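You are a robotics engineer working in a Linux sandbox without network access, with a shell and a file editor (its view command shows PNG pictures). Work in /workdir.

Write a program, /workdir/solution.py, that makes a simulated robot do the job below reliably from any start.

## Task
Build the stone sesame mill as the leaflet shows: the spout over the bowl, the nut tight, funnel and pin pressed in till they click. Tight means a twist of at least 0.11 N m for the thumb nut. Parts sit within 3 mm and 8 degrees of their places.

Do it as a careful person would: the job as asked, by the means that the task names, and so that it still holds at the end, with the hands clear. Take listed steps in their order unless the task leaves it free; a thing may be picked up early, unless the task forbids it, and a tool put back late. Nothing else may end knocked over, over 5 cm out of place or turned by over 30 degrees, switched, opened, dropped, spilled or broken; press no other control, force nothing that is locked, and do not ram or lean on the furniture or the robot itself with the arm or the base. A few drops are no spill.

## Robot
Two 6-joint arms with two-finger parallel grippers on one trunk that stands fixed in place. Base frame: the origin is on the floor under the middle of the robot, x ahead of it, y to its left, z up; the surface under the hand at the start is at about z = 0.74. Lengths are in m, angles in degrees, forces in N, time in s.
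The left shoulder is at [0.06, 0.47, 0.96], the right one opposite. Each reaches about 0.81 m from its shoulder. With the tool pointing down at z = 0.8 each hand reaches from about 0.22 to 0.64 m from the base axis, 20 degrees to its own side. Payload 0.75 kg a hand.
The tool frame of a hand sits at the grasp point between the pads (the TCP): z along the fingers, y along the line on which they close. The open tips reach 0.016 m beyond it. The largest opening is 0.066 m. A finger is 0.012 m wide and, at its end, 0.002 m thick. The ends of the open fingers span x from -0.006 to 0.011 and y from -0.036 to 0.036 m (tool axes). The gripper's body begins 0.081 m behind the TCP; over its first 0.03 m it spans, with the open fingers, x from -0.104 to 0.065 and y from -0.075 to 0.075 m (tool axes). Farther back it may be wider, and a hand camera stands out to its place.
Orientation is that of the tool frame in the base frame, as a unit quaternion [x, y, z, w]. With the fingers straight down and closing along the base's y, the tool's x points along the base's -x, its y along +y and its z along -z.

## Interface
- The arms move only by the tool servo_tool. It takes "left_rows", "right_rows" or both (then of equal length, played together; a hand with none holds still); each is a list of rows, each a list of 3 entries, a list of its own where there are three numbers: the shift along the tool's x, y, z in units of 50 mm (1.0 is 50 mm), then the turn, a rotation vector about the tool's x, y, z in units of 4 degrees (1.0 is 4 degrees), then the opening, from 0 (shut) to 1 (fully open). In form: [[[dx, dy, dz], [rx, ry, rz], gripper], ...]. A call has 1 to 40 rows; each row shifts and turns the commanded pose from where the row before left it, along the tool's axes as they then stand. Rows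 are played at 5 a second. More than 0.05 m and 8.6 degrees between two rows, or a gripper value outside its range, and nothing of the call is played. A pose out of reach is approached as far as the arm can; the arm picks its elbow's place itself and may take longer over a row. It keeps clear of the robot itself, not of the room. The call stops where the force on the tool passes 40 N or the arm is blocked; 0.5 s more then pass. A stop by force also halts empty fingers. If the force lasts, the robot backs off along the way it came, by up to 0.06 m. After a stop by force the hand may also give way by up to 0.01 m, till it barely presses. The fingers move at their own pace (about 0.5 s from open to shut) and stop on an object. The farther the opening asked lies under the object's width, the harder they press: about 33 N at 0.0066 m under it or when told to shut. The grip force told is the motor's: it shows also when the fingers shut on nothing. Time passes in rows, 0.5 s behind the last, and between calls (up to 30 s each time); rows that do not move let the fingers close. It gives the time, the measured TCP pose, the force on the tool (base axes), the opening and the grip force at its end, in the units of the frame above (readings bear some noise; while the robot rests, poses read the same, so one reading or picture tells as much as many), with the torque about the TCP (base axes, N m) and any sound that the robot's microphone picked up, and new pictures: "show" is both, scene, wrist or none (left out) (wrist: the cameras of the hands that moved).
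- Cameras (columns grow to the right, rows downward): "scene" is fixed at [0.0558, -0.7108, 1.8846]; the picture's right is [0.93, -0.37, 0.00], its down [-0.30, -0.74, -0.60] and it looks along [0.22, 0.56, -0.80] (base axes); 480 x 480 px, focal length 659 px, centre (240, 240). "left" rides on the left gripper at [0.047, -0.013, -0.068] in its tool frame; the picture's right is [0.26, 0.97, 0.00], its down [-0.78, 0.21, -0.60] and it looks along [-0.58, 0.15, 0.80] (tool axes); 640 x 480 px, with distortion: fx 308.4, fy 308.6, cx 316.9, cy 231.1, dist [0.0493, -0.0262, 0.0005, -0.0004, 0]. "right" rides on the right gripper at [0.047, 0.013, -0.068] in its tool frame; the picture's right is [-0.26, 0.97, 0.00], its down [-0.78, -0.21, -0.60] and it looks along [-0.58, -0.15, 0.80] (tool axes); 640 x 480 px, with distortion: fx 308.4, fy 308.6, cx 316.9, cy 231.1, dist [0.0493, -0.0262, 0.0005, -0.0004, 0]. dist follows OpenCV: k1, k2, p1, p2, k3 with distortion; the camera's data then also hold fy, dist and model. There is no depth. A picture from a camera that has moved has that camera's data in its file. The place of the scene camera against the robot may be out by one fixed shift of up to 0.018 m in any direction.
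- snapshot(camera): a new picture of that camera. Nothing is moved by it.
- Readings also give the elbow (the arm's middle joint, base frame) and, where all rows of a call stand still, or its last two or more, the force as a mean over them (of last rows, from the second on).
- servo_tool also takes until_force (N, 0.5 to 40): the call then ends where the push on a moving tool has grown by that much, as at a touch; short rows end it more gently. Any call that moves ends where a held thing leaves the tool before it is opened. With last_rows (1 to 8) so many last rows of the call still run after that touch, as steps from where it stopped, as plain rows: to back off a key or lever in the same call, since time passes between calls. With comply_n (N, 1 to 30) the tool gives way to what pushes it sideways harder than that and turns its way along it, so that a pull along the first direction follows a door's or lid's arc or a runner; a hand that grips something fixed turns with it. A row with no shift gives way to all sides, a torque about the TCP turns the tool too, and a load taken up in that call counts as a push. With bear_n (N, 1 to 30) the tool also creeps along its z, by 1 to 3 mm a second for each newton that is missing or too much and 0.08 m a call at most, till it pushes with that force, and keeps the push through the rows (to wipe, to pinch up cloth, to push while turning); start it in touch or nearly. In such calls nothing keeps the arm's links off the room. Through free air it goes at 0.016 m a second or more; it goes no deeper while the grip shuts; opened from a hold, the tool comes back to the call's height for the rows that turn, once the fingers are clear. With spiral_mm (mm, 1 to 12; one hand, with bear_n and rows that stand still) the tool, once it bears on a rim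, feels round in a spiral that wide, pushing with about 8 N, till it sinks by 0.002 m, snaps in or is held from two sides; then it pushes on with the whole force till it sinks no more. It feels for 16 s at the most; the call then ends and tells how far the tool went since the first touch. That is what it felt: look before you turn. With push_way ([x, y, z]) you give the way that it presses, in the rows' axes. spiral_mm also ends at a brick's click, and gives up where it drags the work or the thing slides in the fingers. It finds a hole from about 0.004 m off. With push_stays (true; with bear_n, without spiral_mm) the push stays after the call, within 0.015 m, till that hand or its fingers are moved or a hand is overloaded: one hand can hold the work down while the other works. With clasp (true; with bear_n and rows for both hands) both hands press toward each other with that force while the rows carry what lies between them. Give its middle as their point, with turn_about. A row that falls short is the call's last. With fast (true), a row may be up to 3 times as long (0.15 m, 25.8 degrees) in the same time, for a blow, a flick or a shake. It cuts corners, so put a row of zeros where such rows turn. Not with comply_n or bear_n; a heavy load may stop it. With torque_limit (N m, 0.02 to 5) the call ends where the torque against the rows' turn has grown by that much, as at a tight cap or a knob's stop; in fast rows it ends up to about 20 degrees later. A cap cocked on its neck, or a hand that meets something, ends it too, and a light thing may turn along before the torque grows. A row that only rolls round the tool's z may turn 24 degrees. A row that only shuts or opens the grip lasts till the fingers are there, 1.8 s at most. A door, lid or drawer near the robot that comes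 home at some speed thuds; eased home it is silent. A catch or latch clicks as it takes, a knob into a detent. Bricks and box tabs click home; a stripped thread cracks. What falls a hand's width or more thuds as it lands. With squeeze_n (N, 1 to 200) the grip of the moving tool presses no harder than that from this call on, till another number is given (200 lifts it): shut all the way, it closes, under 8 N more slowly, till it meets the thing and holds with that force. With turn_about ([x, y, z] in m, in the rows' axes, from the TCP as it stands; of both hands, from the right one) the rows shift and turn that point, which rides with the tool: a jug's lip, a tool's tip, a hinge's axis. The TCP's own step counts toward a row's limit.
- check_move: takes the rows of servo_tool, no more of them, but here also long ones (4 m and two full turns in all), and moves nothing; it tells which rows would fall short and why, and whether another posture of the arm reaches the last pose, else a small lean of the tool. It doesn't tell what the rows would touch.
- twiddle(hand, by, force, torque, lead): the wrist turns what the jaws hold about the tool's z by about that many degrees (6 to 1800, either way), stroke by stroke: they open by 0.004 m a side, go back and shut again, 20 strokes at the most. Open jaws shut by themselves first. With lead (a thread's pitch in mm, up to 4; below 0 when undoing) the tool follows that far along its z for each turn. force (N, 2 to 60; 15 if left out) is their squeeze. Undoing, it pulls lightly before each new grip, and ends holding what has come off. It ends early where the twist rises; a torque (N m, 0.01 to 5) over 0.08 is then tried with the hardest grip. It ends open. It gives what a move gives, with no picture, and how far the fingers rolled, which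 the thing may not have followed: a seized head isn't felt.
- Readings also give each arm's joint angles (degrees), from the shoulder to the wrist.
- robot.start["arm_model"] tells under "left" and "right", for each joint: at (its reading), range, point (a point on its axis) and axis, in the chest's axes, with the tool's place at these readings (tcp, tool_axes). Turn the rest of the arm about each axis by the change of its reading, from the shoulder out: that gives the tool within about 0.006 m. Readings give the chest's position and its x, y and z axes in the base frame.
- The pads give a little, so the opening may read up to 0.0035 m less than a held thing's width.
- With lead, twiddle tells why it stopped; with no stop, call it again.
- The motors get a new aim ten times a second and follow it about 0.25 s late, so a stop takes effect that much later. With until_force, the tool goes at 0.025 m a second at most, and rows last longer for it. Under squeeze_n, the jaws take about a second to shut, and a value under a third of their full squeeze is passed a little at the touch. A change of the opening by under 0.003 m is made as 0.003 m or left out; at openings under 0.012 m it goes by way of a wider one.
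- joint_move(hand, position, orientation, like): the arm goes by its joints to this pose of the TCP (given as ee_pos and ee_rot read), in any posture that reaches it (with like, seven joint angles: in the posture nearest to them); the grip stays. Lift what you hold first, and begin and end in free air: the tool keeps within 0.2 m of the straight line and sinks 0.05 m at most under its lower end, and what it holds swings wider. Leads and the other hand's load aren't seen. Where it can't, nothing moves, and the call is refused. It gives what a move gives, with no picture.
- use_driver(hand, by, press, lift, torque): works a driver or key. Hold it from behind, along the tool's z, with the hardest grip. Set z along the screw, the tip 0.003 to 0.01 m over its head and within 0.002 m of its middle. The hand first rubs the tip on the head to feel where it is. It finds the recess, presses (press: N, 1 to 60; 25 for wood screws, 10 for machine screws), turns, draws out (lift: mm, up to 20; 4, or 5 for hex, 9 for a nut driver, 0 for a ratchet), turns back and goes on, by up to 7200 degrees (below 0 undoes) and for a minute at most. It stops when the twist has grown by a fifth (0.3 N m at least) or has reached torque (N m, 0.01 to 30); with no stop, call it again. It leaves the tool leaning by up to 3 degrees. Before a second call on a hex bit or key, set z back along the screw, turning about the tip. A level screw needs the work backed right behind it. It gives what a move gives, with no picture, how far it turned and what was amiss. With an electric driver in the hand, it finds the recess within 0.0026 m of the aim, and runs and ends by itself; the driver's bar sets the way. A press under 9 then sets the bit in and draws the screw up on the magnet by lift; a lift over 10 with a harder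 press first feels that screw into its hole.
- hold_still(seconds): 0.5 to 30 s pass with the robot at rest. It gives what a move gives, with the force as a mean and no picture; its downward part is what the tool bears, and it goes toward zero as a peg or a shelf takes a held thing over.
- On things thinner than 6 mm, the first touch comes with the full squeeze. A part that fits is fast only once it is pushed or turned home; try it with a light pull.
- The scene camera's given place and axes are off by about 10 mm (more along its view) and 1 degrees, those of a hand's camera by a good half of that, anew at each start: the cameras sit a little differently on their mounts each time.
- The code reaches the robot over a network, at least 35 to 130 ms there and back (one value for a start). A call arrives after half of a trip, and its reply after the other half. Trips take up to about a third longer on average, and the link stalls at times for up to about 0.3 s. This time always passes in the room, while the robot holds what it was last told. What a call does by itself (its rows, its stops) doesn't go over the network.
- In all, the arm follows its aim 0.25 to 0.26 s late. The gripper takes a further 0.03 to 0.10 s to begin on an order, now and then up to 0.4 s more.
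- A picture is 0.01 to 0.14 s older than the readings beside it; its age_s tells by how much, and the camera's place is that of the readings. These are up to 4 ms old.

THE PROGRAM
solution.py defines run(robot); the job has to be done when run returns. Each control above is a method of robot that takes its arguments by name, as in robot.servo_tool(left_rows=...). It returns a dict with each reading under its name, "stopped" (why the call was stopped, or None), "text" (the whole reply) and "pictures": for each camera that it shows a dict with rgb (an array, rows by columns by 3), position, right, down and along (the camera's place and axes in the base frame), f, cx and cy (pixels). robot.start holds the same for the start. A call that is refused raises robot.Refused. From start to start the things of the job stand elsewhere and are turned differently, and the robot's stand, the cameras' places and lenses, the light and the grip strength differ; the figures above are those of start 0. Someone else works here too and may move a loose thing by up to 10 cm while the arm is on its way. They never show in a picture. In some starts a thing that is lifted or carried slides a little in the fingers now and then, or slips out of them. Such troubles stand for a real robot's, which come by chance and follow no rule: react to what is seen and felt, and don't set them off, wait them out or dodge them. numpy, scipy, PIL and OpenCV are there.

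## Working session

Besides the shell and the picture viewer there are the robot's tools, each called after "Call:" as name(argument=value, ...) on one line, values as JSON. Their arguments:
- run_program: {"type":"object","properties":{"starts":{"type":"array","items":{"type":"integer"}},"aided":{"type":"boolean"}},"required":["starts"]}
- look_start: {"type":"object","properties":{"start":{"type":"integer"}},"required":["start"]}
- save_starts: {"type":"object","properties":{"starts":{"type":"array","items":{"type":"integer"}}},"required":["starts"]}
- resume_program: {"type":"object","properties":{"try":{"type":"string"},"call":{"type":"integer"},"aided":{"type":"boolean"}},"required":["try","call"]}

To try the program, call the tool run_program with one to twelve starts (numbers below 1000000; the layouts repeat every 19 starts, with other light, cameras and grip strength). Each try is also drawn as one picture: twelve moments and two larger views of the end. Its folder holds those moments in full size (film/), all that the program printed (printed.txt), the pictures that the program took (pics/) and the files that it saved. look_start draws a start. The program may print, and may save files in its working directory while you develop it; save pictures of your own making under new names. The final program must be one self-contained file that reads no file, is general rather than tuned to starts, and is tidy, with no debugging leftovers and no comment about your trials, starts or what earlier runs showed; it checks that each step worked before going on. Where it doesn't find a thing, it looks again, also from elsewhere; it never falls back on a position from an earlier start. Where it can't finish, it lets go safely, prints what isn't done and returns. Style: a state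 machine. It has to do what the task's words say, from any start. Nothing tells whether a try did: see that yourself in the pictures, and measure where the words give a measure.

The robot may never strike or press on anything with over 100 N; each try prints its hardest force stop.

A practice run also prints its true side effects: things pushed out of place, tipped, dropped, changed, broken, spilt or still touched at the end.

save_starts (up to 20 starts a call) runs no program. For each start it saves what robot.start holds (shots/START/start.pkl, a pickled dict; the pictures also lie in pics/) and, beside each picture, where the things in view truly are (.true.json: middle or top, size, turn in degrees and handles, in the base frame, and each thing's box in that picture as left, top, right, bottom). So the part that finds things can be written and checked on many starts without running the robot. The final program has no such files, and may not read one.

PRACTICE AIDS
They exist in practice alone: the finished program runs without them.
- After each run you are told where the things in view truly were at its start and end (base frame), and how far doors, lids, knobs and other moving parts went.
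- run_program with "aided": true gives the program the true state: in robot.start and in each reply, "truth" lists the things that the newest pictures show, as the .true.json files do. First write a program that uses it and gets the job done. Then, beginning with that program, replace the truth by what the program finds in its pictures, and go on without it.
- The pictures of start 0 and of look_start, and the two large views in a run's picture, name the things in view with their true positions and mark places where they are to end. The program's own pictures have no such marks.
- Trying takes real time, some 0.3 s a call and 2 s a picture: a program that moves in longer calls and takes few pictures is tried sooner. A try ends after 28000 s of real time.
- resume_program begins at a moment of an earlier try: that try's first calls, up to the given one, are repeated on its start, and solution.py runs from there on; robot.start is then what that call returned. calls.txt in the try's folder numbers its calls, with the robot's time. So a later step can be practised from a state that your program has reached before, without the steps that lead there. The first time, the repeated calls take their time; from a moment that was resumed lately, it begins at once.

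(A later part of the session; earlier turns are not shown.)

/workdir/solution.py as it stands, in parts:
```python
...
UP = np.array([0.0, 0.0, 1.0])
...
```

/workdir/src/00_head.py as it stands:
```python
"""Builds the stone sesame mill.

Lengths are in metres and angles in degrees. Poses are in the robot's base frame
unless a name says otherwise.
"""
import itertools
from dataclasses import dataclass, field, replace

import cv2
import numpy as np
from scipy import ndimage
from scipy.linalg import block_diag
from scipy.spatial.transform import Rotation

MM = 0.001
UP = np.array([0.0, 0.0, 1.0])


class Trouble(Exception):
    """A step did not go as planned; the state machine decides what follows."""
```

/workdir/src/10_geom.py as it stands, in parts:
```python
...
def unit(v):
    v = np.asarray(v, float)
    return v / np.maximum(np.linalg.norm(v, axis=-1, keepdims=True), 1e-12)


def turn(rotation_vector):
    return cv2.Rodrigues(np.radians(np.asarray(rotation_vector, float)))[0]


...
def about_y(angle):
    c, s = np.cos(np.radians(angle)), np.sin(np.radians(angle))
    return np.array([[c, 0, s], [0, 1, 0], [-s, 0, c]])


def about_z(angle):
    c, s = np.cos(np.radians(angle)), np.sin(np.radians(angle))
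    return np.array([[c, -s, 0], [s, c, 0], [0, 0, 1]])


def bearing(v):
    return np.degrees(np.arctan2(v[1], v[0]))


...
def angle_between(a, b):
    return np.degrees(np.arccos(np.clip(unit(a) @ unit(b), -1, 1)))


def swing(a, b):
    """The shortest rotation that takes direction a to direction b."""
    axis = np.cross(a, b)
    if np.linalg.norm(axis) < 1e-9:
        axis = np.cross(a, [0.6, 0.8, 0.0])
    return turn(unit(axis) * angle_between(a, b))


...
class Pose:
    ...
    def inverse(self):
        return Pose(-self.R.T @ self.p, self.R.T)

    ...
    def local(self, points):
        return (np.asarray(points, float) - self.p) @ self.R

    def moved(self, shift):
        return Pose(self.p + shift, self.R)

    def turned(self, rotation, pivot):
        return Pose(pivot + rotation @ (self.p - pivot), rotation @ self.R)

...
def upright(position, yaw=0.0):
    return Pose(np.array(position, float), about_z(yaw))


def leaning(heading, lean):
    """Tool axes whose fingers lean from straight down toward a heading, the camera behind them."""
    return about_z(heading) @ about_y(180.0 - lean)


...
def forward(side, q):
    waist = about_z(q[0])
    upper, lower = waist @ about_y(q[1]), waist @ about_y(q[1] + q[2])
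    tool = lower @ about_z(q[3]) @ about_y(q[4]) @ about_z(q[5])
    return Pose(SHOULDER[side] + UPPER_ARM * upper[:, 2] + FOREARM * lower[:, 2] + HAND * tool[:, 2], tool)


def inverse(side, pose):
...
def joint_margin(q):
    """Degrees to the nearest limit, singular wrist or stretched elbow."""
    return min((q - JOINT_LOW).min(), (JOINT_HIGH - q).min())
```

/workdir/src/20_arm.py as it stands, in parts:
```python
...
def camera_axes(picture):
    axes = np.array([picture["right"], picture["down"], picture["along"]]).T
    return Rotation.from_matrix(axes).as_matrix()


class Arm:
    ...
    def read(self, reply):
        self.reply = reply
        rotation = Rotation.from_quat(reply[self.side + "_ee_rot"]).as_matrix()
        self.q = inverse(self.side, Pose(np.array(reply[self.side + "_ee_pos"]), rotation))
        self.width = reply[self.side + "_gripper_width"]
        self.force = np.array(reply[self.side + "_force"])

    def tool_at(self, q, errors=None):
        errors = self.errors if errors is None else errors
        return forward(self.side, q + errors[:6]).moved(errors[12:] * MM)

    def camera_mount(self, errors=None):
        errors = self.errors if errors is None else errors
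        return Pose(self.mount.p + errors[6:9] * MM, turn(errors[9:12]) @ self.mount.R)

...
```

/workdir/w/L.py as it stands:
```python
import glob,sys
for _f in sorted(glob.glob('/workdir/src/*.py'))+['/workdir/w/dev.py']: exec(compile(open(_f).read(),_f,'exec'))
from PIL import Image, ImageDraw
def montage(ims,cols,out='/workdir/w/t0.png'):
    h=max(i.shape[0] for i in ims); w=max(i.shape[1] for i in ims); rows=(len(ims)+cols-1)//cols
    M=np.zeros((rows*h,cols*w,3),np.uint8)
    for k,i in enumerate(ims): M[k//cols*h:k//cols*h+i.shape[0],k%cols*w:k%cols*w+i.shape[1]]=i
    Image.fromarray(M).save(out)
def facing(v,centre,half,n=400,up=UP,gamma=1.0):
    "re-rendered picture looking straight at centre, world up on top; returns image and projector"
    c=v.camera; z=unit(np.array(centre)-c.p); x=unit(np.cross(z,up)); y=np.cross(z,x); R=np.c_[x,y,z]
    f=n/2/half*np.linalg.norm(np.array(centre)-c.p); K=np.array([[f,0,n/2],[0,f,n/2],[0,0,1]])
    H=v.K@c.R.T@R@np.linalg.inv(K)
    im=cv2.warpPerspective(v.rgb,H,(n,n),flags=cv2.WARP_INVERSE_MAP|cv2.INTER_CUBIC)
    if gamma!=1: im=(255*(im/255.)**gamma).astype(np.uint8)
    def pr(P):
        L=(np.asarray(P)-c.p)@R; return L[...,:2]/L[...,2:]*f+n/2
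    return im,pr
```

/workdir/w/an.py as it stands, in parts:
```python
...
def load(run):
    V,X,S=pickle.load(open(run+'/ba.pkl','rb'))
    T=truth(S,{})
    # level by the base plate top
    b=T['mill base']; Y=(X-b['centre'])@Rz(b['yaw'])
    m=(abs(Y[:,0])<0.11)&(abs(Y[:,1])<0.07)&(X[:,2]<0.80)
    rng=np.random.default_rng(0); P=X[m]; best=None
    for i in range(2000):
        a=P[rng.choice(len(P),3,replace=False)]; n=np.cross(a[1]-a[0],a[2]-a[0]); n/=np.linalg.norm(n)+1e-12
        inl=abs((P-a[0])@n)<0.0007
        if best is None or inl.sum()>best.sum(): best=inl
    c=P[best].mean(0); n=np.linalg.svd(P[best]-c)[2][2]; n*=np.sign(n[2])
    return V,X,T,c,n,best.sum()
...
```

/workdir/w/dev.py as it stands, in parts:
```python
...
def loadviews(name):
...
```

View /workdir/w/t0.png

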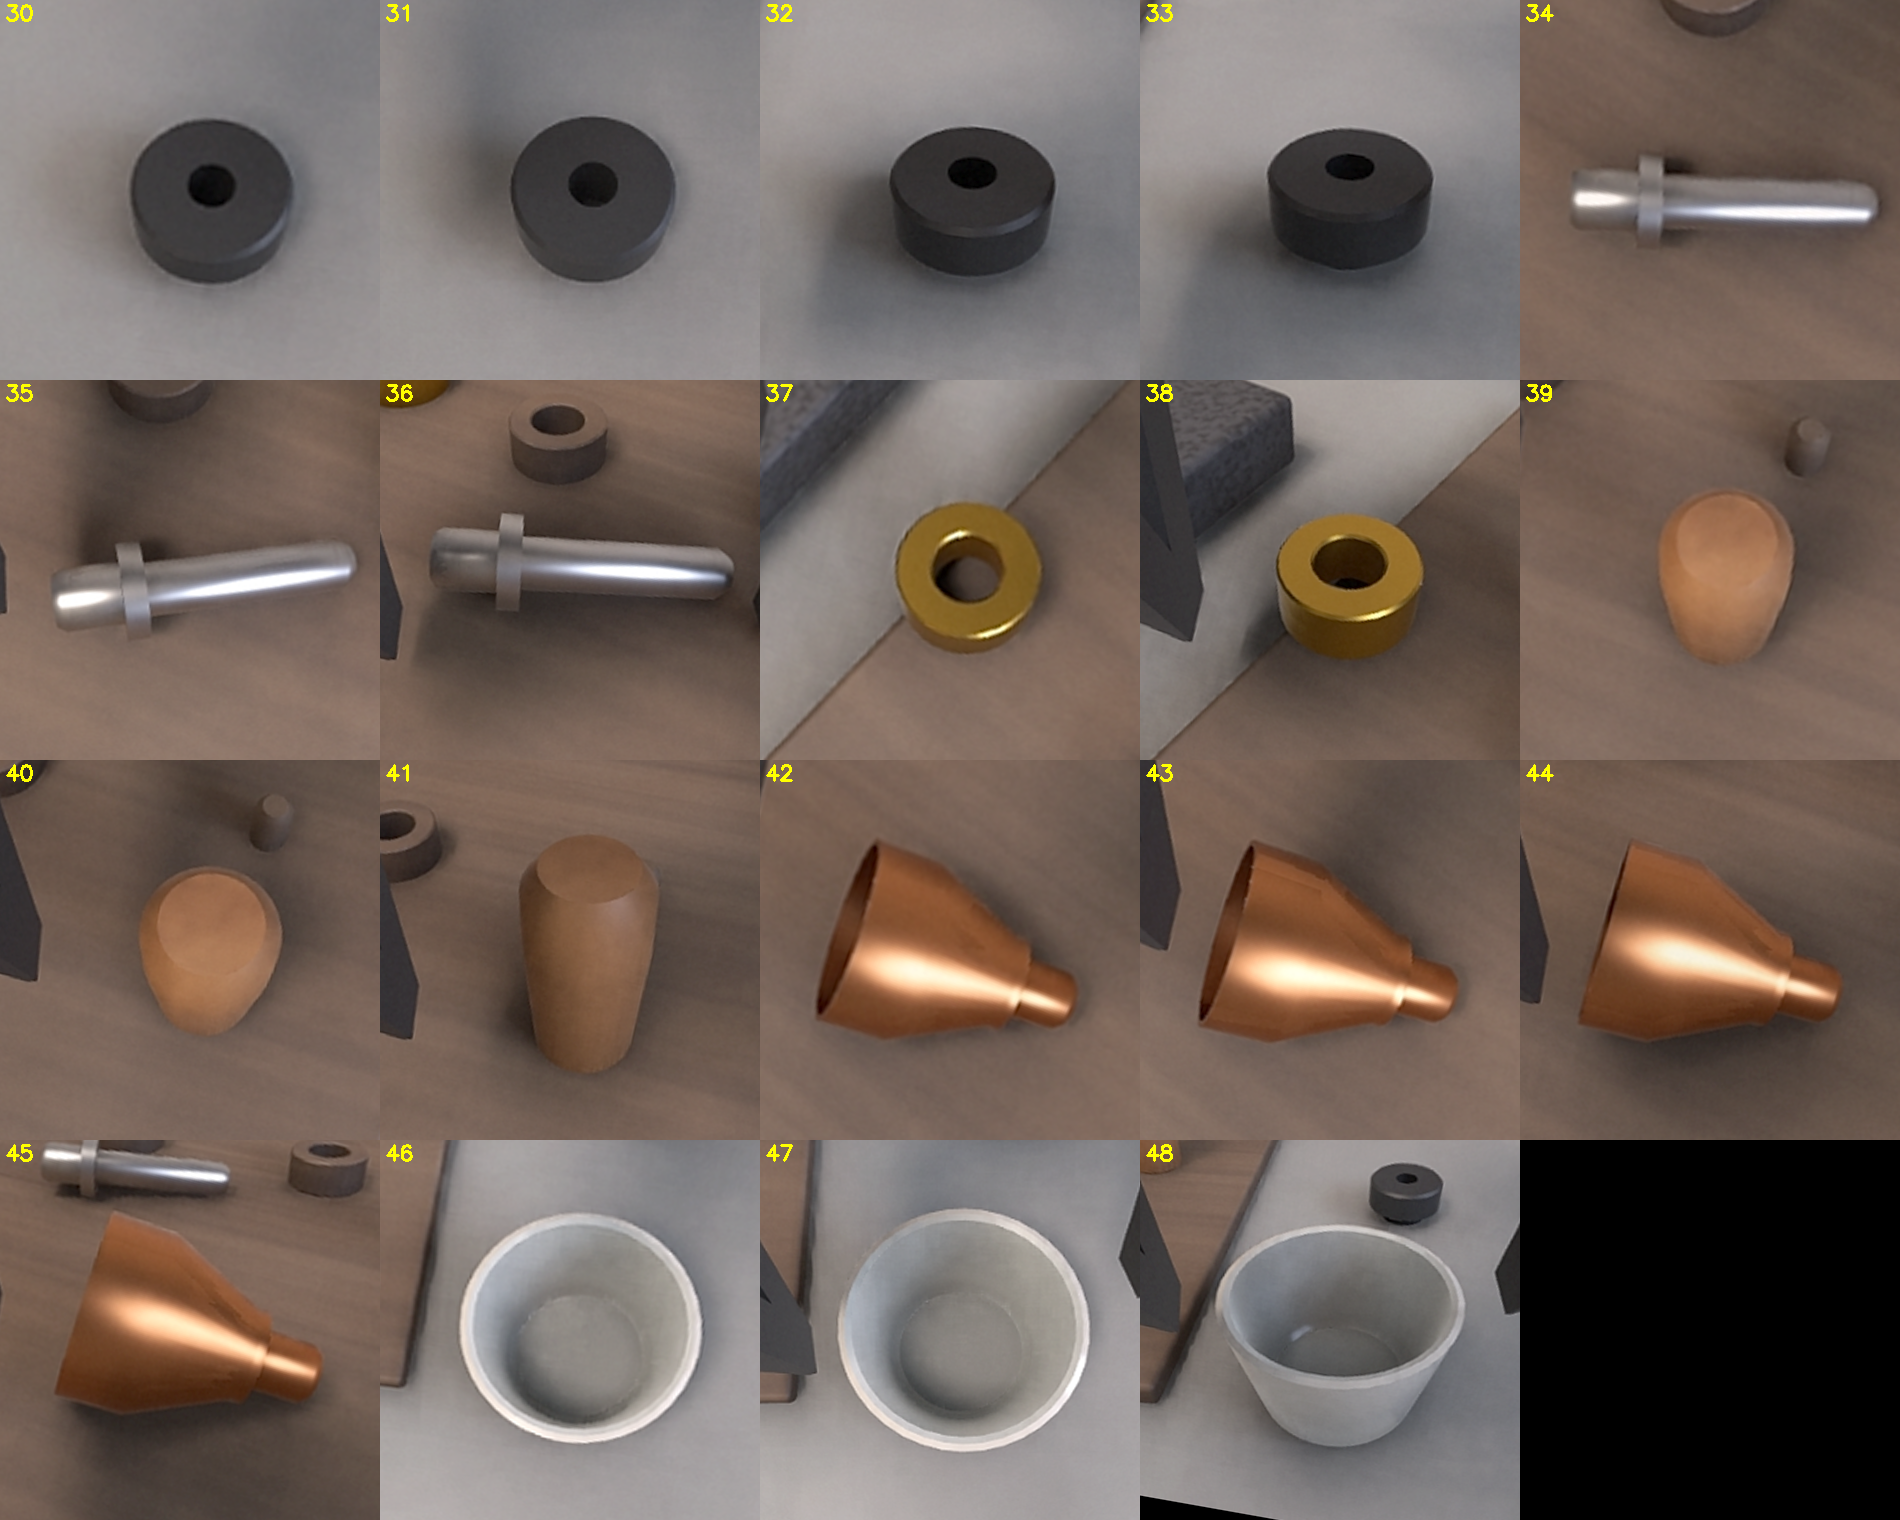

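```bash
cd /workdir; cat > w/t.py <<'E'
exec(open('w/L.py').read())
arms,V,D=loadviews('w/close13.pkl'); T=D['truth']
ims=[]
for i in (1,2,3,4,5,7,8,9,10,11,12,22):
    n=D['names'][i][1]; c=np.array(T[n]['centre']); h=dict(c=.1,r=.06,f=.06).get(n[0],.11)
    if i>=9: c=np.array([0.4955,0.092,0.83]); h=.11
    im,_=facing(V[i],c,h,n=480,gamma=.7); cv2.putText(im,str(i),(5,20),0,.7,(255,255,0),2); ims.append(im)
montage(ims,4)
E
python3 w/t.py
```

```text
(no output)
```

View /workdir/w/t0.png

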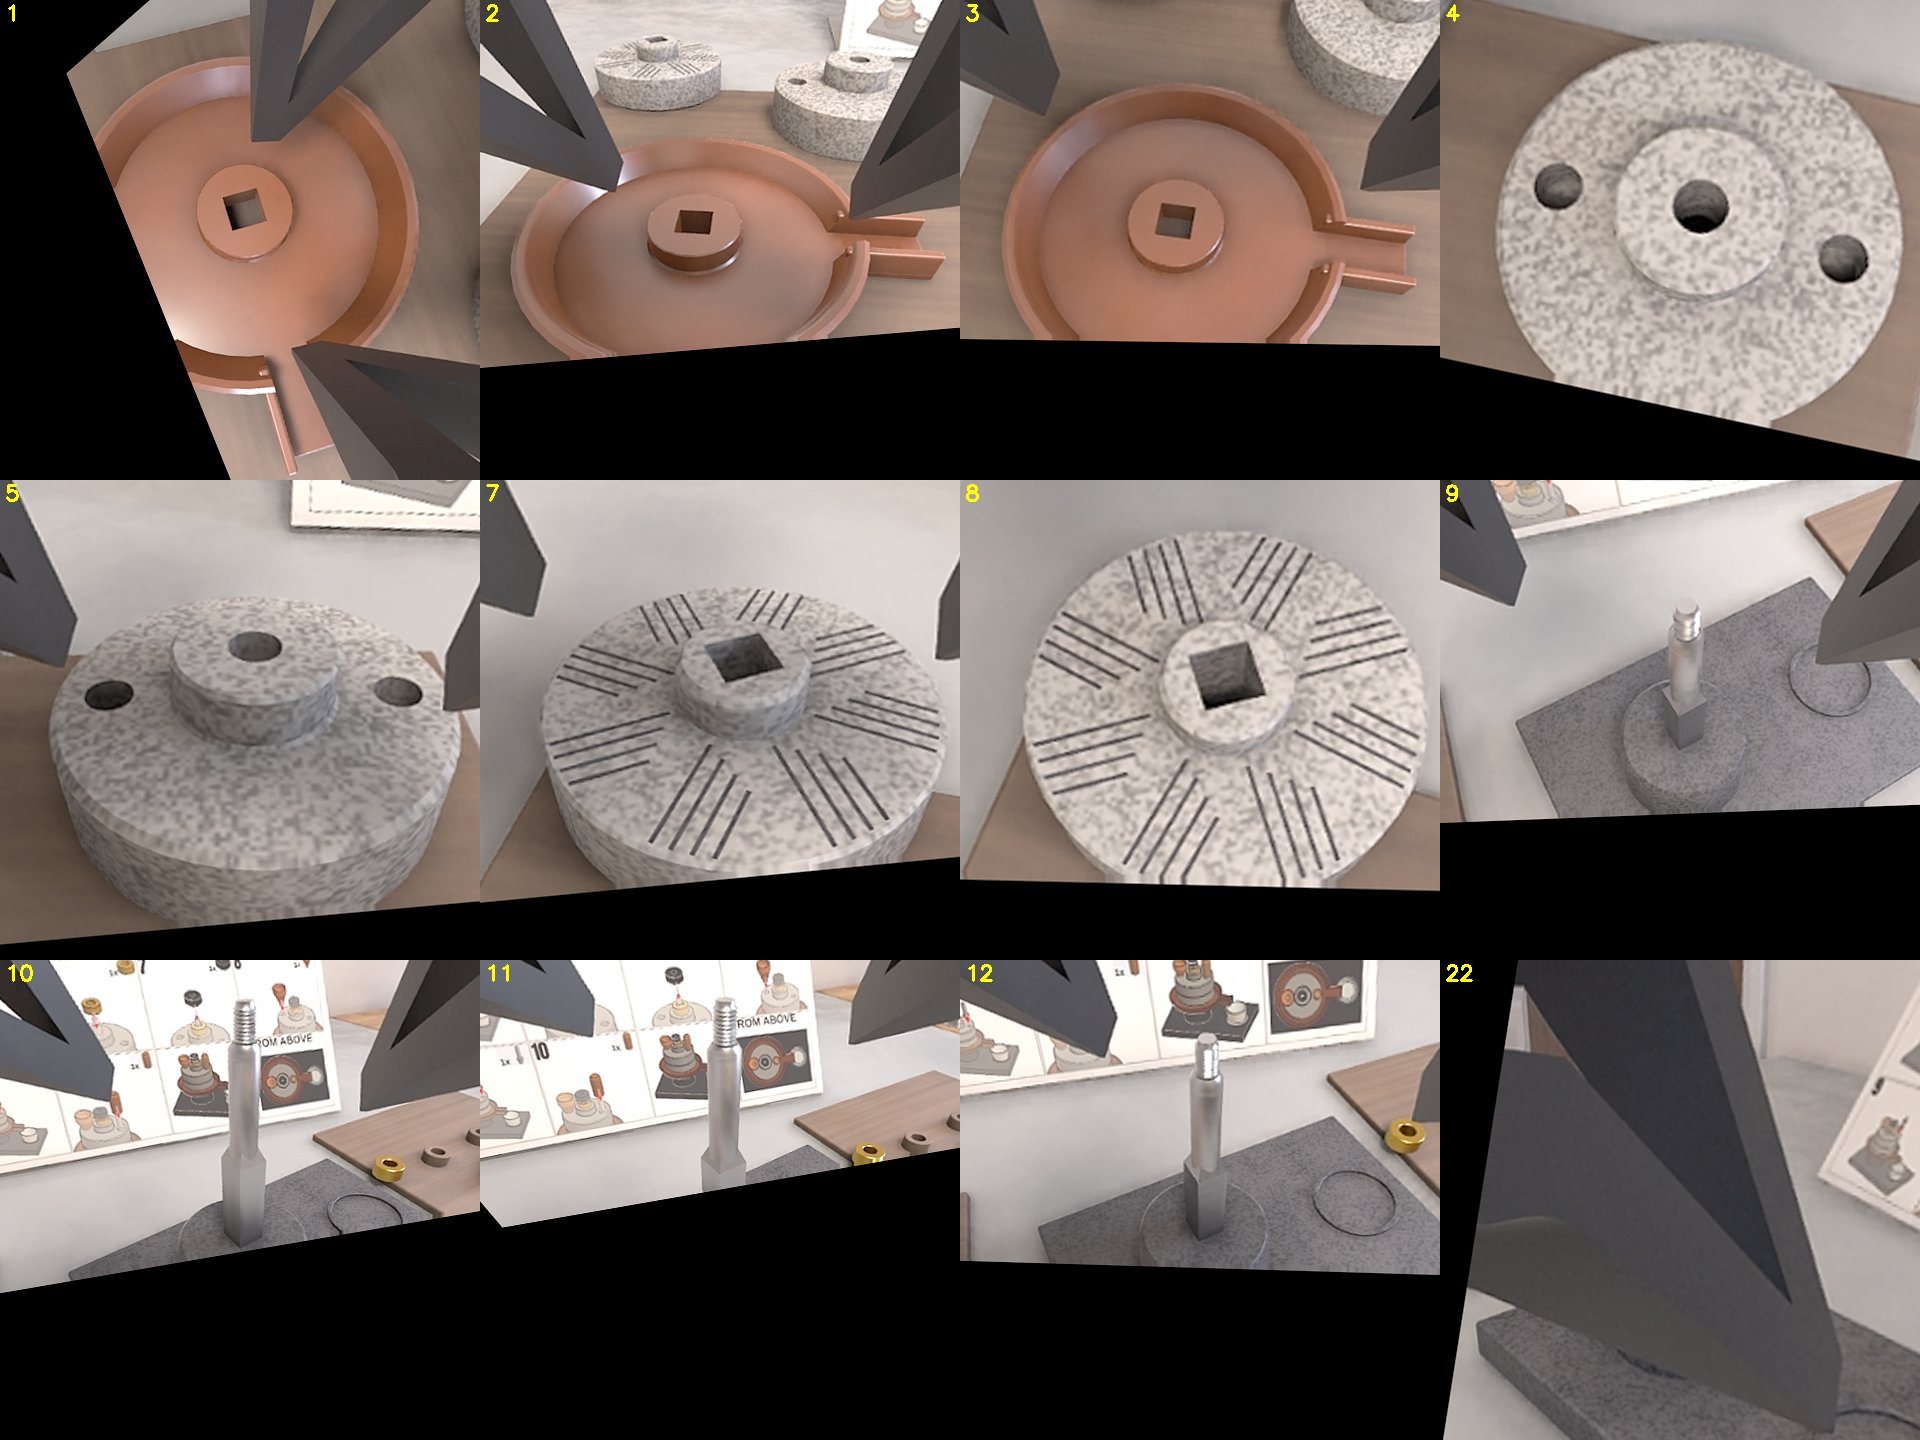

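```bash
cd /workdir; cat > src/30_view.py <<'E'
# ---------------------------------------------------------------- pictures

# Cross-sections of one finger in mm: tool z, least and greatest x, inner and outer y from the pad's face.
FINGER = np.array([[16.5, -2.5, 9, 0, 2.5], [0, -7, 13.5, 0.5, 10], [-20, -13, 19.5, 2, 22],
                   [-40, -19, 26, 3, 42], [-50, -22, 32, 3, 52], [-62, -26, 36, 3, 52]])


def finger_corners(width, depths):
    """Corners of both fingers' cross-sections at the given tool z (mm): finger, depth, corner, xyz."""
    x0, x1, y0, y1 = (np.interp(-depths, -FINGER[:, 0], column) for column in FINGER[:, 1:].T)
    one = np.stack([np.c_[x, y, depths] for x in (x0, x1) for y in (y0, y1)], 1) * MM + [0, width / 2, 0]
    return np.stack([one, one * [1, -1, 1]])


class View:
    """A hand camera's picture with the lens distortion removed, and where it was taken."""

    def __init__(self, arm, picture):
        self.arm, self.width = arm, arm.width
        self.K = np.array([[picture["f"], 0, picture["cx"] - 0.5], [0, picture["fy"], picture["cy"] - 0.5], [0, 0, 1]])
        maps = cv2.initUndistortRectifyMap(self.K, np.array(picture["dist"]), None, self.K,
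                                           picture["rgb"].shape[1::-1], cv2.CV_32FC1)
        self.rgb = cv2.remap(np.ascontiguousarray(picture["rgb"]), *maps, cv2.INTER_CUBIC,
                             borderMode=cv2.BORDER_REPLICATE)
        given = Pose(picture["position"] - arm.picture_shift, camera_axes(picture))
        self.q = inverse(arm.side, given @ arm.mount.inverse())

    @property
    def tool(self):
        return self.arm.tool_at(self.q)

    @property
    def camera(self):
        return self.tool @ self.arm.camera_mount()

    def pixels(self, in_camera):
        depth = np.maximum(in_camera[..., 2:], 0.005)
        return in_camera[..., :2] / depth * self.K.diagonal()[:2] + self.K[:2, 2]

    def project(self, points):
        return self.pixels(self.camera.local(points))

    def finger_mask(self, margin):
        mask = np.zeros(self.rgb.shape[:2], np.uint8)
        depths = np.linspace(FINGER[0, 0], FINGER[-1, 0], 17)
        for finger in self.pixels(self.arm.camera_mount().local(finger_corners(self.width, depths))):
            for near, far in zip(finger, finger[1:]):
                cv2.fillConvexPoly(mask, cv2.convexHull(np.round(np.vstack([near, far])).astype(np.int32)), 1)
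        return cv2.dilate(mask, np.ones((2 * margin + 1,) * 2, np.uint8)) > 0

    @cached_property
    def clear(self):
        """Pixels that show the room rather than the fingers or the rim left by the lens correction."""
        return np.pad(~self.finger_mask(3)[8:-8, 10:-10], ((8, 8), (10, 10)))

    @cached_property
    def tones(self):
        """Lightness and colour, weighted for finding edges."""
        return cv2.cvtColor(self.rgb.astype(np.float32) / 255, cv2.COLOR_RGB2Lab) * np.float32([1, 1.5, 1.5])

    def shows(self, pixels):
        column, row = np.moveaxis(np.clip(np.round(pixels), 0, np.array(self.rgb.shape[1::-1]) - 1).astype(int), -1, 0)
        return self.clear[row, column]


def sample(image, pixels):
    """Bilinear samples of an image at an array of pixel positions with at least two leading axes."""
    flat = pixels.reshape(len(pixels), -1, 2).astype(np.float32)
    values = cv2.remap(image, flat, None, cv2.INTER_LINEAR, borderMode=cv2.BORDER_REPLICATE)
    return values.reshape(pixels.shape[:-1] + image.shape[2:])


E
sed -i 's/^from dataclasses import.*/from dataclasses import dataclass, field, replace\nfrom functools import cached_property/' src/00_head.py
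cat > w/t.py <<'E'
exec(open('w/L.py').read())
ims=[]
for s in (13,2):
    arms,_,_=loadviews(f'w/cal{s}.pkl'); a2,V,_=loadviews(f'runs/010_start{s}/v.pkl')
    for v in V: v.arm.errors=arms[v.arm.side].errors
    for v in (V[:5] if s==13 else V[5:]):
        im=(255*(v.rgb/255.)**0.6).astype(np.uint8).copy()
        m=v.clear; im[m^cv2.erode(m.astype(np.uint8),np.ones((3,3))).astype(bool)]=(255,0,0)
        ims.append(cv2.resize(im,None,fx=.6,fy=.6,interpolation=cv2.INTER_AREA))
montage(ims,5)
E
python3 w/t.py
```

```text
(no output)
```

View /workdir/w/t0.png

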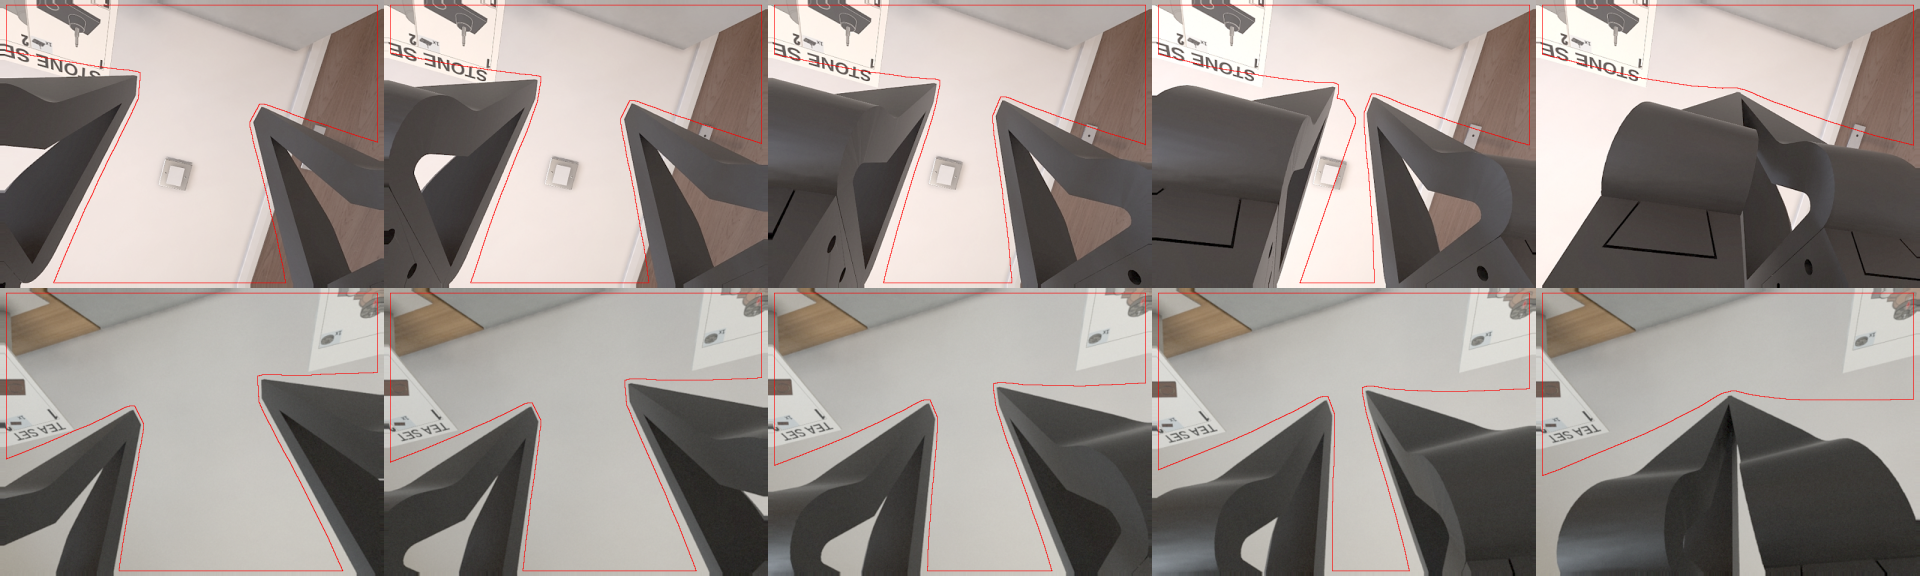

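```bash
cd /workdir; python3 - <<'E'
import re
s=open('src/30_view.py').read()
s=s.replace("[-40, -19, 26, 3, 42], [-50, -22, 32, 3, 52], [-62, -26, 36, 3, 52]])","[-40, -19, 26, 3, 42], [-50, -22, 31, 4, 52], [-62, -26, 30, 5, 52]])")
s=s.replace("""    one = np.stack([np.c_[x, y, depths] for x in (x0, x1) for y in (y0, y1)], 1) * MM + [0, width / 2, 0]
""","""    corners = [(x0, y0), (x1, y0), (x0, y1), (x1 - 0.1 * (y1 - y0), y1)]
    one = np.stack([np.c_[x, y, depths] for x, y in corners], 1) * MM + [0, width / 2, 0]
""")
open('src/30_view.py','w').write(s)
E
cat > w/design.py <<'E'
exec(open('w/L.py').read())
arms,V,D=loadviews('w/cal13.pkl')
for a in arms.values(): a.errors=np.zeros(15)
proto={s:next(v for v in V if v.arm.side==s) for s in arms}
for v in proto.values(): v.width=.066
rng=np.random.default_rng(int(sys.argv[1]))
gx,gy=np.meshgrid(np.arange(.23,.70,.02),np.arange(-.64,.64,.02),indexing='ij'); G=np.c_[gx.ravel(),gy.ravel(),np.full(gx.size,.755)]
def mirror(q): return q*[-1,1,1,-1,1,-1]
def quality(side,q):
    v=proto[side]; v.q=q; c=v.camera; L=c.local(G); uv=v.pixels(L)
    m=cv2.erode(v.clear.astype(np.uint8),np.ones((31,31)),borderValue=0) if not hasattr(v,'er') else v.er; v.er=m
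    ok=(L[:,2]>.05)&(uv[:,0]>0)&(uv[:,0]<639)&(uv[:,1]>0)&(uv[:,1]<479)
    ok[ok]=m[uv[ok,1].astype(int),uv[ok,0].astype(int)]>0
    d=np.linalg.norm(L,axis=1); el=(c.p[2]-.755)/d
    return ok*np.clip(.3/L[:,2].clip(.05),0,1.1)**1.5*np.clip((el-.45)/.35,0,1)
C=[]
while len(C)<2500:
    p=np.round([rng.uniform(.24,.56),rng.uniform(-.02,.56),rng.choice([.97,.98,1.0])],2)
    h,l,t=np.round(np.array([rng.uniform(-90,70),rng.uniform(-25,20),rng.uniform(-25,25)])/5)*5
    R=leaning(h,l)@turn([t,0,0]); q=inverse('left',Pose(p,R))
    if joint_margin(q)<8 or abs(q[5])>120 or abs(q[3])>70 or np.linalg.norm(forward('left',q).p-p)>1e-6: continue
    C.append((np.r_[p,h,l,t],q,quality('left',q)+quality('right',mirror(q))))
Q=np.array([c[2] for c in C]); J=np.array([c[1] for c in C])
def val(tot): return (1-np.exp(-tot/1.3)).mean(-1)
def spread(idx):
    X=J[idx][:,[1,2,3,4,5]]/[25,35,30,25,45]; return np.linalg.slogdet(np.cov(X.T)+.02*np.eye(5))[1]
N=9; idx=list(rng.choice(len(C),N))
for it in range(5):
    for k in range(N):
        rest=idx[:k]+idx[k+1:]; s=val(Q[rest].sum(0)+Q); top=np.argsort(-s)[:500]
        idx[k]=top[np.argmax([s[i]+.012*spread(rest+[i]) for i in top])]
print(val(Q[idx].sum(0)),spread(idx))
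best=min(itertools.permutations(idx[1:]),key=lambda p:np.abs(np.diff(J[[idx[0],*p]],axis=0)).max(1).sum())
for i in [idx[0],*best]: print(C[i][0].round(2).tolist(),J[i].round(0))
tot=(Q[idx]>.3).sum(0).reshape(gx.shape)
for r in tot[::-2]: print(''.join(str(min(9,c)) for c in r[::-1]))
E
python3 w/design.py 1
```

```text
0.8967449150299857 -4.698081279134268
[0.34, 0.19, 1.0, -15.0, -20.0, 5.0] [-39.  30.  68. -13.  99. -25.]
[0.36, 0.45, 1.0, -10.0, -25.0, -20.0] [-15.  17.  88.  18. 100.  -2.]
[0.51, 0.25, 1.0, -80.0, -15.0, 0.0] [-31.  50.  33.  12. 107.  52.]
[0.47, 0.52, 0.97, -90.0, -20.0, -15.0] [-3. 15. 96. 24. 57. 79.]
[0.32, 0.5, 1.0, -85.0, -25.0, -10.0] [-13.  -9. 115.  28.  74.  66.]
[0.4, 0.56, 1.0, -20.0, -25.0, 15.0] [ 14.  30.  70.   1. 109.  31.]
[0.31, 0.44, 1.0, 20.0, -15.0, 25.0] [ 14.  -2. 110. -27.  85.  -4.]
[0.5, 0.07, 0.98, 45.0, -25.0, 20.0] [-33.  51.  40. -28.  75. -79.]
[0.37, 0.12, 0.98, 65.0, -15.0, 20.0] [ -46.   19.   88.   -8.   49. -110.]
3334432223333344542222223333233333333322222224544233332223443333
4445543334555546543222333333343334333333322234664555543334554443
5555544444455667555443333333444444433333334455576655444444555555
5555444444456665666655333333444444433333355666656665444444455554
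5555444444566665666666544333444344433344566666656665544444455553
4555544456664455455555544554444444445544555555455446665444555543
2555544455544445455555553445433333454435555555454444665444555522
2444555664333334555655543334222222243334555655543333346654544422
3344434555444333345565543332222122223334556554333344455543444333
3344434445444433334444332322222122222323344443333344454434444333
3333322344555554444444322233333233332222344444455555544322333332
2344433344444443223332232222221112222223233332234444444333444322
```

```bash
cd /workdir; cat > src/40_shape.py <<'E'
# ---------------------------------------------------------------- shapes

def ring(radius, height, x=0.0, count=24):
    angles = np.linspace(0, 2 * np.pi, count + 1)
    return np.c_[x + radius * np.cos(angles), radius * np.sin(angles), np.full(count + 1, height)]


def rectangle(x0, x1, half_width, height):
    return np.array([[x0, -half_width, height], [x1, -half_width, height], [x1, half_width, height],
                     [x0, half_width, height], [x0, -half_width, height]], float)


def pieces(starts, ends, spacing):
    """Middles, directions and line numbers of the short pieces that lines divide into."""
    counts = np.maximum(np.round(np.linalg.norm(ends - starts, axis=1) / spacing), 1).astype(int)
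    line = np.repeat(np.arange(len(counts)), counts)
    share = (np.arange(len(line)) - np.repeat(np.cumsum(counts) - counts, counts) + 0.5) / counts[line]
    return starts[line] + share[:, None] * (ends - starts)[line], unit(ends - starts)[line], line


class Shape:
    """A solid of revolution about z, from its outline (radius, height) in mm, run through anticlockwise.

    `wires` are further sharp edges, each a polyline with the direction it can be seen from. `notch`
    is the half angle about the x axis in which the outermost rim is missing.
    """

    CELL = 0.25 * MM

    def __init__(self, outline, wires=(), notch=0.0):
        self.outline = np.array(outline, float) * MM
        self.radius, self.height = self.outline.max(0)
        self.notch = notch
        along = np.roll(self.outline, -1, 0) - self.outline
        self.normals = unit(np.c_[along[:, 1], -along[:, 0]])
        lines = [(a * MM, b * MM, facing) for wire, facing in wires
                 for a, b in zip(np.array(wire, float), np.array(wire, float)[1:])]
        self.wires = np.array(lines, float).reshape(-1, 3, 3)
        inside = np.zeros(np.int32(np.array([self.height, self.radius]) / self.CELL) + 4, np.uint8)
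        cv2.fillPoly(inside, [np.int32(np.round(self.outline / self.CELL + [0, 1]))], 1)
        self.core = ndimage.distance_transform_edt(inside) > 2.5

    def hides(self, points, eye):
        """Which points the solid hides from the eye; both are in the solid's frame."""
        direction = unit(eye - points)
        size = np.hypot(self.radius, self.height / 2)
        middle = ((np.array([0, 0, self.height / 2]) - points) * direction).sum(1)
        first = np.clip(middle - size, 0.001, None)
        last = np.clip(middle + size, first, np.linalg.norm(eye - points, axis=1))
        steps = first[:, None] + (last - first)[:, None] * np.linspace(0, 1, 48) ** 1.6
        probes = points[:, None] + steps[..., None] * direction[:, None]
        rows = np.clip(probes[..., 2] / self.CELL + 1.5, 0, self.core.shape[0] - 1).astype(int)
        columns = np.clip(np.hypot(probes[..., 0], probes[..., 1]) / self.CELL + 0.5, 0, self.core.shape[1] - 1)
        return self.core[rows, columns.astype(int)].any(1)

    def edges(self, eye, spacing):
        """Points and directions along the contours and sharp edges seen from the eye, and which are wires."""
        (r, z), (nr, nz) = self.outline.T, self.normals.T
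        reach, toward = np.hypot(eye[0], eye[1]), np.arctan2(eye[1], eye[0])
        counts = np.where(r > 0, np.maximum(2 * np.pi * r / spacing, 12), 0).astype(int)
        corner = np.repeat(np.arange(len(r)), counts)
        angle = 2 * np.pi * (np.arange(len(corner)) - np.repeat(np.cumsum(counts) - counts, counts)) / counts[corner]
        front = [nr[k] * (reach * np.cos(angle - toward) - r[corner]) + nz[k] * (eye[2] - z[corner]) > 0
                 for k in (corner - 1, corner)]
        bend = nr[corner - 1] * nz[corner] - nz[corner - 1] * nr[corner]
        keep = ((front[0] != front[1]) & (bend > 0)) | (front[0] & front[1] & (bend > 0.85))
        keep &= (np.cos(angle) <= np.cos(np.radians(self.notch))) | (r[corner] < 0.7 * self.radius)
        corner, angle = corner[keep], angle[keep]
        circles = np.c_[r[corner] * np.cos(angle), r[corner] * np.sin(angle), z[corner]]
        tangents = np.c_[-np.sin(angle), np.cos(angle), np.zeros(len(angle))]
        walls = np.flatnonzero(nr > 0.2)
        grazing = (r - nz * (eye[2] - z) / np.maximum(nr, 0.2))[walls] / reach
        walls, offset = np.tile(walls[np.abs(grazing) < 1], 2), np.arccos(grazing[np.abs(grazing) < 1])
        angle = toward + np.r_[offset, -offset]
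        starts, ends = (np.c_[r[k] * np.cos(angle), r[k] * np.sin(angle), z[k]] for k in (walls, (walls + 1) % len(r)))
        long = np.linalg.norm(ends - starts, axis=1) > 0.6 * spacing
        sides, side_tangents, _ = pieces(starts[long], ends[long], spacing)
        wires = self.wires[((eye - self.wires[:, 0]) * self.wires[:, 2]).sum(1) > 0]
        wire_points, wire_tangents, _ = pieces(wires[:, 0], wires[:, 1], spacing)
        points = np.vstack([circles, sides, wire_points])
        seen = ~self.hides(points, eye)
        wired = np.arange(len(points)) >= len(circles) + len(sides)
        return points[seen], np.vstack([tangents, side_tangents, wire_tangents])[seen], wired[seen]

    def skin(self, spacing):
        """Points spread over the surface, with their normals."""
        flat = np.c_[self.outline, np.zeros(len(self.outline))]
        middles, _, wall = pieces(flat, np.roll(flat, -1, 0), spacing)
        counts = np.round(2 * np.pi * middles[:, 0] / spacing).astype(int)
        row = np.repeat(np.arange(len(middles)), counts)
        angle = 2 * np.pi * (np.arange(len(row)) - np.repeat(np.cumsum(counts) - counts, counts)) / counts[row]
        return tuple(np.c_[v[:, 0] * np.cos(angle), v[:, 0] * np.sin(angle), v[:, 1]]
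                     for v in (middles[row], self.normals[wall[row]]))


E
cat > src/45_fit.py <<'E'
# ---------------------------------------------------------------- fitting a shape to pictures

@dataclass
class Fit:
    pose: Pose
    support: float
    count: int
    covariance: np.ndarray


def freedom(shift, lift, tilt, spin, axis=UP):
    """Columns of likely shifts (mm) and turns (degrees): across and along an axis, and about it."""
    frame = swing(UP, axis)
    return block_diag(frame * np.array([shift, shift, lift]) * MM, frame * np.radians([tilt, tilt, spin]))


def nudged(pose, pivot, change):
    return pose.turned(turn(np.degrees(change[3:])), pivot).moved(change[:3])


def edge_strips(shape, pose, view, camera, reach, others=(), only_wires=False):
    """For each visible piece of edge: the contrast across it at offsets of up to `reach` pixels,
    and how far it moves, in pixels, as the shape shifts and turns about its middle."""
    middle = pose.place([0, 0, shape.height / 2])
    scale = np.linalg.norm(camera.p - middle) / view.K[0, 0]
    points, tangents, wired = shape.edges(pose.local(camera.p), max(6 * scale, shape.radius / 20))
    points, tangents = pose.place(points), tangents @ pose.R.T
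    local = camera.local(points)
    pixels = view.pixels(local)
    along = (view.pixels(camera.local(points + 0.2 * scale * tangents)) - pixels) / 0.2
    keep = view.shows(pixels) & (local[:, 2] > 0.02) & (np.linalg.norm(along, axis=1) > 0.3) & (wired | (not only_wires))
    for other, place in others:
        keep[keep] = ~other.hides(place.local(points[keep]), place.local(camera.p))
    if not keep.any():
        return np.zeros((0, 2 * reach + 1)), np.zeros((0, 6))
    points, local, pixels, along = points[keep], local[keep], pixels[keep], unit(along[keep])
    across = np.c_[-along[:, 1], along[:, 0]]
    line = pixels[:, None] + np.arange(-reach - 1, reach + 2)[:, None] * across[:, None]
    strip = sample(view.tones, line[:, :, None] + np.array([-2.4, -1.2, 0, 1.2, 2.4])[:, None] * along[:, None, None])
    strip = strip.mean(2)
    contrast = np.linalg.norm(strip[:, 2:] - strip[:, :-2], axis=2) * view.shows(line[:, 1:-1])
    gain = across * view.K.diagonal()[:2] / local[:, 2:]
    by_shift = np.c_[gain, -(gain * local[:, :2]).sum(1) / local[:, 2]] @ camera.R.T
    return contrast, np.c_[by_shift, np.cross(points - middle, by_shift)]


def gather_strips(shape, pose, sights, reach, others=(), only_wires=False):
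    strips = [edge_strips(shape, pose, view, camera, reach, others, only_wires) for view, camera in sights]
    return np.vstack([s[0] for s in strips]), np.vstack([s[1] for s in strips])


def edge_likeness(contrast):
    """Near 1 on the ridge of a clear edge, near 0 on plain or evenly grainy ground."""
    usual = np.median(contrast, axis=1, keepdims=True)
    ridge = contrast / (ndimage.maximum_filter1d(contrast, 5, axis=1) + 1e-6)
    return ridge ** 2 * contrast ** 2 / (contrast ** 2 + (2.5 + 1.5 * usual) ** 2)


def search_step(likeness, slopes, random):
    """The change, in units of the allowed spread, that brings most of the pieces onto edges."""
    reach, rows = likeness.shape[1] // 2, np.arange(len(likeness))
    tries = random.normal(size=(500, slopes.shape[1])) * random.uniform(0.2, 1.3, (500, 1))
    tries[0] = 0
    for blur in (2.0, 1.5, 1.2, 0.9, 0.7, 0.5):
        table = np.pad(ndimage.gaussian_filter1d(likeness, blur, axis=1, mode="constant"), ((0, 0), (1, 1)))
        table /= np.percentile(table.max(1), 80) + 1e-6
        columns = np.clip(tries @ slopes.T + reach + 1.5, 0, 2 * reach + 2).astype(int)
        merit = table[rows, columns].mean(1) - 0.006 * (tries ** 2).sum(1)
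        best = tries[np.argsort(-merit)[:24]]
        jitter = np.linalg.cholesky(np.linalg.inv(slopes.T @ slopes / len(slopes) / (0.5 * blur) ** 2
                                                  + 6 * np.eye(slopes.shape[1])))
        tries = np.vstack([best, np.repeat(best, 8, 0) + random.normal(size=(192, len(jitter))) @ jitter.T])
    return best[0]


def nearest_ridge(contrast, reach):
    """Offset of the strongest edge within `reach` pixels of each piece, and how clear it is."""
    centre, rows = contrast.shape[1] // 2, np.arange(len(contrast))
    offsets = np.arange(-reach, reach + 1)
    peak = centre + offsets[(contrast[:, centre + offsets] * np.exp(-0.5 * (offsets / reach) ** 2)).argmax(1)]
    before, at, after = (contrast[rows, peak + k] for k in (-1, 0, 1))
    offset = peak - centre + np.clip(0.5 * (after - before) / np.maximum(2 * at - before - after, 1e-6), -0.5, 0.5)
    return offset, edge_likeness(contrast)[rows, peak] * (at >= np.maximum(before, after))


def fit_shape(shape, guess, sights, spread, others=(), searches=2):
    """Moves a shape from a guess, by about `spread`, till its edges lie on those in the pictures.

    `sights` pairs each view with its camera's pose in the frame of the guess.
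    """
    random = np.random.default_rng(0)
    pose, gone = guess, np.zeros(spread.shape[1])
    for stage in range(searches + 3):
        contrast, slopes = gather_strips(shape, pose, sights, 16 if stage < searches else 6, others)
        if len(contrast) < 8:
            return Fit(guess, 0.0, 0, spread @ spread.T)
        slopes = slopes @ spread
        if stage < searches:
            some = random.permutation(len(slopes))[:400]
            step = 0.5 ** stage * search_step(edge_likeness(contrast[some]), 0.5 ** stage * slopes[some], random)
        else:
            offset, clear = nearest_ridge(contrast, 2)
            step = np.zeros_like(gone)
            for _ in range(5):
                weight = clear / (1 + ((offset - slopes @ step) / 0.7) ** 2) * min(1.0, 40 / len(clear)) / 0.5 ** 2
                normal = slopes.T @ (weight[:, None] * slopes) + np.eye(len(gone))
                step = np.linalg.solve(normal, slopes.T @ (weight * offset) - gone)
        gone = gone + step
        pose = nudged(pose, pose.place([0, 0, shape.height / 2]), spread @ step)
    support = np.mean(clear * np.exp(-0.5 * ((offset - slopes @ step) / 0.8) ** 2))
    return Fit(pose, support, len(clear), spread @ np.linalg.inv(normal) @ spread.T)


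def best_spin(shape, pose, sights, period, others=()):
    """Turns a shape about its axis to where its wires lie best on edges."""
    def merit(angle):
        contrast, _ = gather_strips(shape, pose @ upright([0, 0, 0], angle), sights, 6, others, only_wires=True)
        return np.minimum(contrast[:, 5:8].max(1), 25).sum() / (len(contrast) + 5)

    return pose @ upright([0, 0, 0], max(np.arange(0, period, 4.0), key=merit))


def in_room(views):
    return [(view, view.camera) for view in views]


E
cat > src/42_parts.py <<'E'
# ---------------------------------------------------------------- the mill's parts

def square(side, height):
    return rectangle(-side / 2, side / 2, side / 2, height)


BOWL = Shape([(0, 0), (19, 0), (29, 33), (28.3, 34), (26.7, 34), (17, 3), (0, 3)])
PAN = Shape([(0, 0), (62, 0), (70, 15), (69, 17), (66.5, 17), (58, 4), (20, 4), (20, 16), (0, 16)],
            [(square(15, 16), UP)] + [([(72, y, 12), (98, y, 12)], UP) for y in (-13, 13)], notch=12)
BED = Shape([(0, 0), (49.5, 0), (49.5, 23), (48, 24), (15, 24), (15, 35), (14, 36), (0, 36)], [(square(15, 36), UP)])
RUNNER = Shape([(6.4, 0), (50, 0), (50, 28), (48, 30), (20, 30), (20, 41), (19, 42), (6.4, 42)],
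               [(ring(6, 30, x, 12), UP) for x in (-36, 36)])
COLLAR = Shape([(6.5, 0), (12.4, 0), (13, 0.6), (13, 11.4), (12.4, 12), (6.5, 12)])
NUT = Shape([(4.3, 0), (9, 0), (9, 4), (14, 4), (15, 5), (15, 15), (14, 16), (4.3, 16)])
FUNNEL = Shape([(3.5, 0), (4.5, 0), (5.6, 2), (5.6, 10), (8, 10), (8, 13), (17, 32), (17, 44), (16, 44), (16, 32), (3.5, 11)])
PIN = Shape([(0, 0), (4.6, 0), (5.8, 2), (5.8, 12), (9, 12), (9, 16), (5, 16), (5, 53), (3, 56), (0, 56)])
GRIP = Shape([(0, 0), (9, 0), (11, 20), (11, 40), (8, 46), (0, 46)])
BASE = Shape([(0, 18), (32, 18), (32, 60), (0, 60), (0, 61), (6, 100), (6, 152), (4, 154), (4, 171), (3, 172), (0, 172)][:4],
             [(rectangle(-80, 150, 75, 18), UP), (ring(22, 19, 100), UP)])


E
cat >> w/L.py <<'E'
NAME={'sesame bowl':'BOWL','catch pan':'PAN','furrowed millstone':'BED','runner stone':'RUNNER','brass collar':'COLLAR','thumb nut':'NUT','copper funnel':'FUNNEL','handle pin':'PIN','wooden grip':'GRIP','mill base':'BASE'}
def overlay(v,shape,pose,half,n=480,cam=None,gamma=.75,centre=None):
    c=pose.place([0,0,shape.height/2]) if centre is None else centre
    im,pr=facing(v,c,half,n,gamma=gamma); im=im.copy()
    P,T,w=shape.edges(pose.local(v.camera.p),half/22); P=pose.place(P); ok=v.shows(v.project(P))
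    for p,o in zip(pr(P),ok):
        if np.abs(p).max()<5000: cv2.circle(im,(int(p[0]*16),int(p[1]*16)),14,(0,255,0) if o else (255,0,0),-1,cv2.LINE_AA,4)
    return im
def sees(v,p,dmax=.35):
    L=v.camera.local(p); return L[2]>.03 and np.linalg.norm(L)<dmax and v.shows(v.pixels(L))
def tilt_of(pose): return angle_between(pose.axis,UP)
E
cat > w/t.py <<'E'
exec(open('w/L.py').read())
arms,V,D=loadviews('w/close13.pkl'); T=D['truth']; _,V2,_=loadviews('w/cal13.pkl')
ims=[]; out={}
for n,S in NAME.items():
    if S=='BASE': continue
    sh=globals()[S]; t=T[n]; c=np.array(t['centre'])
    vs=[v for v,(s,m) in zip(V,D['names']) if m==n and sees(v,c) and (s=='006' or v.arm.side=='left')]
    best=None; t0=time.time()
    for az in (range(0,360,20) if t['tilt'] else [0]):
        R=about_z(az)@about_y(t['tilt']) if t['tilt'] else about_z(t['yaw']); g=Pose(c-R[:,2]*sh.height/2,R)
        f=fit_shape(sh,g,in_room(vs),freedom(4,2,2,8 if t['tilt'] else 2))
        if best is None or f.support>best.support: best=f
    f=best; out[S]=(f.pose.p,f.pose.R)
    print(S,len(vs),'sup %.2f'%f.support,f.count,'d',((f.pose.place([0,0,sh.height/2])-c)*1e3).round(1),'tilt %.1f az %.0f yaw %.1f'%(tilt_of(f.pose),bearing(f.pose.axis),bearing(f.pose.R[:,0])),t['yaw'],'t %.1f'%(time.time()-t0))
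    ims+=[overlay(v,sh,f.pose,max(sh.radius,sh.height/2)*1.45,n=320) for v in (vs[0],vs[-1])]
montage(ims,6); pickle.dump(out,open('w/poses13.pkl','wb'))
E
python3 w/t.py
```

```text
BOWL 3 sup 0.33 412 d [-2.2 -2.8 -1. ] tilt 0.8 az 9 yaw -101.0 -101.0 t 0.2
PAN 4 sup 0.38 648 d [ 5.4 10.4 -0.4] tilt 0.4 az 170 yaw -95.1 -95.0 t 0.1
BED 2 sup 0.53 248 d [ 5.4 -5.  -1.4] tilt 0.4 az -47 yaw 118.8 119.0 t 0.1
RUNNER 3 sup 0.55 438 d [ 3.9 -4.  -3.6] tilt 1.2 az -9 yaw -95.8 -95.0 t 0.1
COLLAR 2 sup 0.56 131 d [ 1.6 -3.  -2.9] tilt 1.7 az -141 yaw 79.0 79.0 t 0.0
NUT 4 sup 0.41 243 d [-1.3 -3.7 -2.8] tilt 0.7 az -68 yaw 147.0 147.0 t 0.1
FUNNEL 4 sup 0.49 451 d [-1.2 -3.1 -0.7] tilt 70.9 az 114 yaw 116.4 -156.0 t 1.0
PIN 3 sup 0.35 248 d [ 2.8 -1.7 -0.9] tilt 96.3 az -61 yaw 118.8 -57.0 t 0.7
GRIP 3 sup 0.43 210 d [-1.9 -3.7 -1.1] tilt 1.6 az 17 yaw -158.0 -158.0 t 0.1
```

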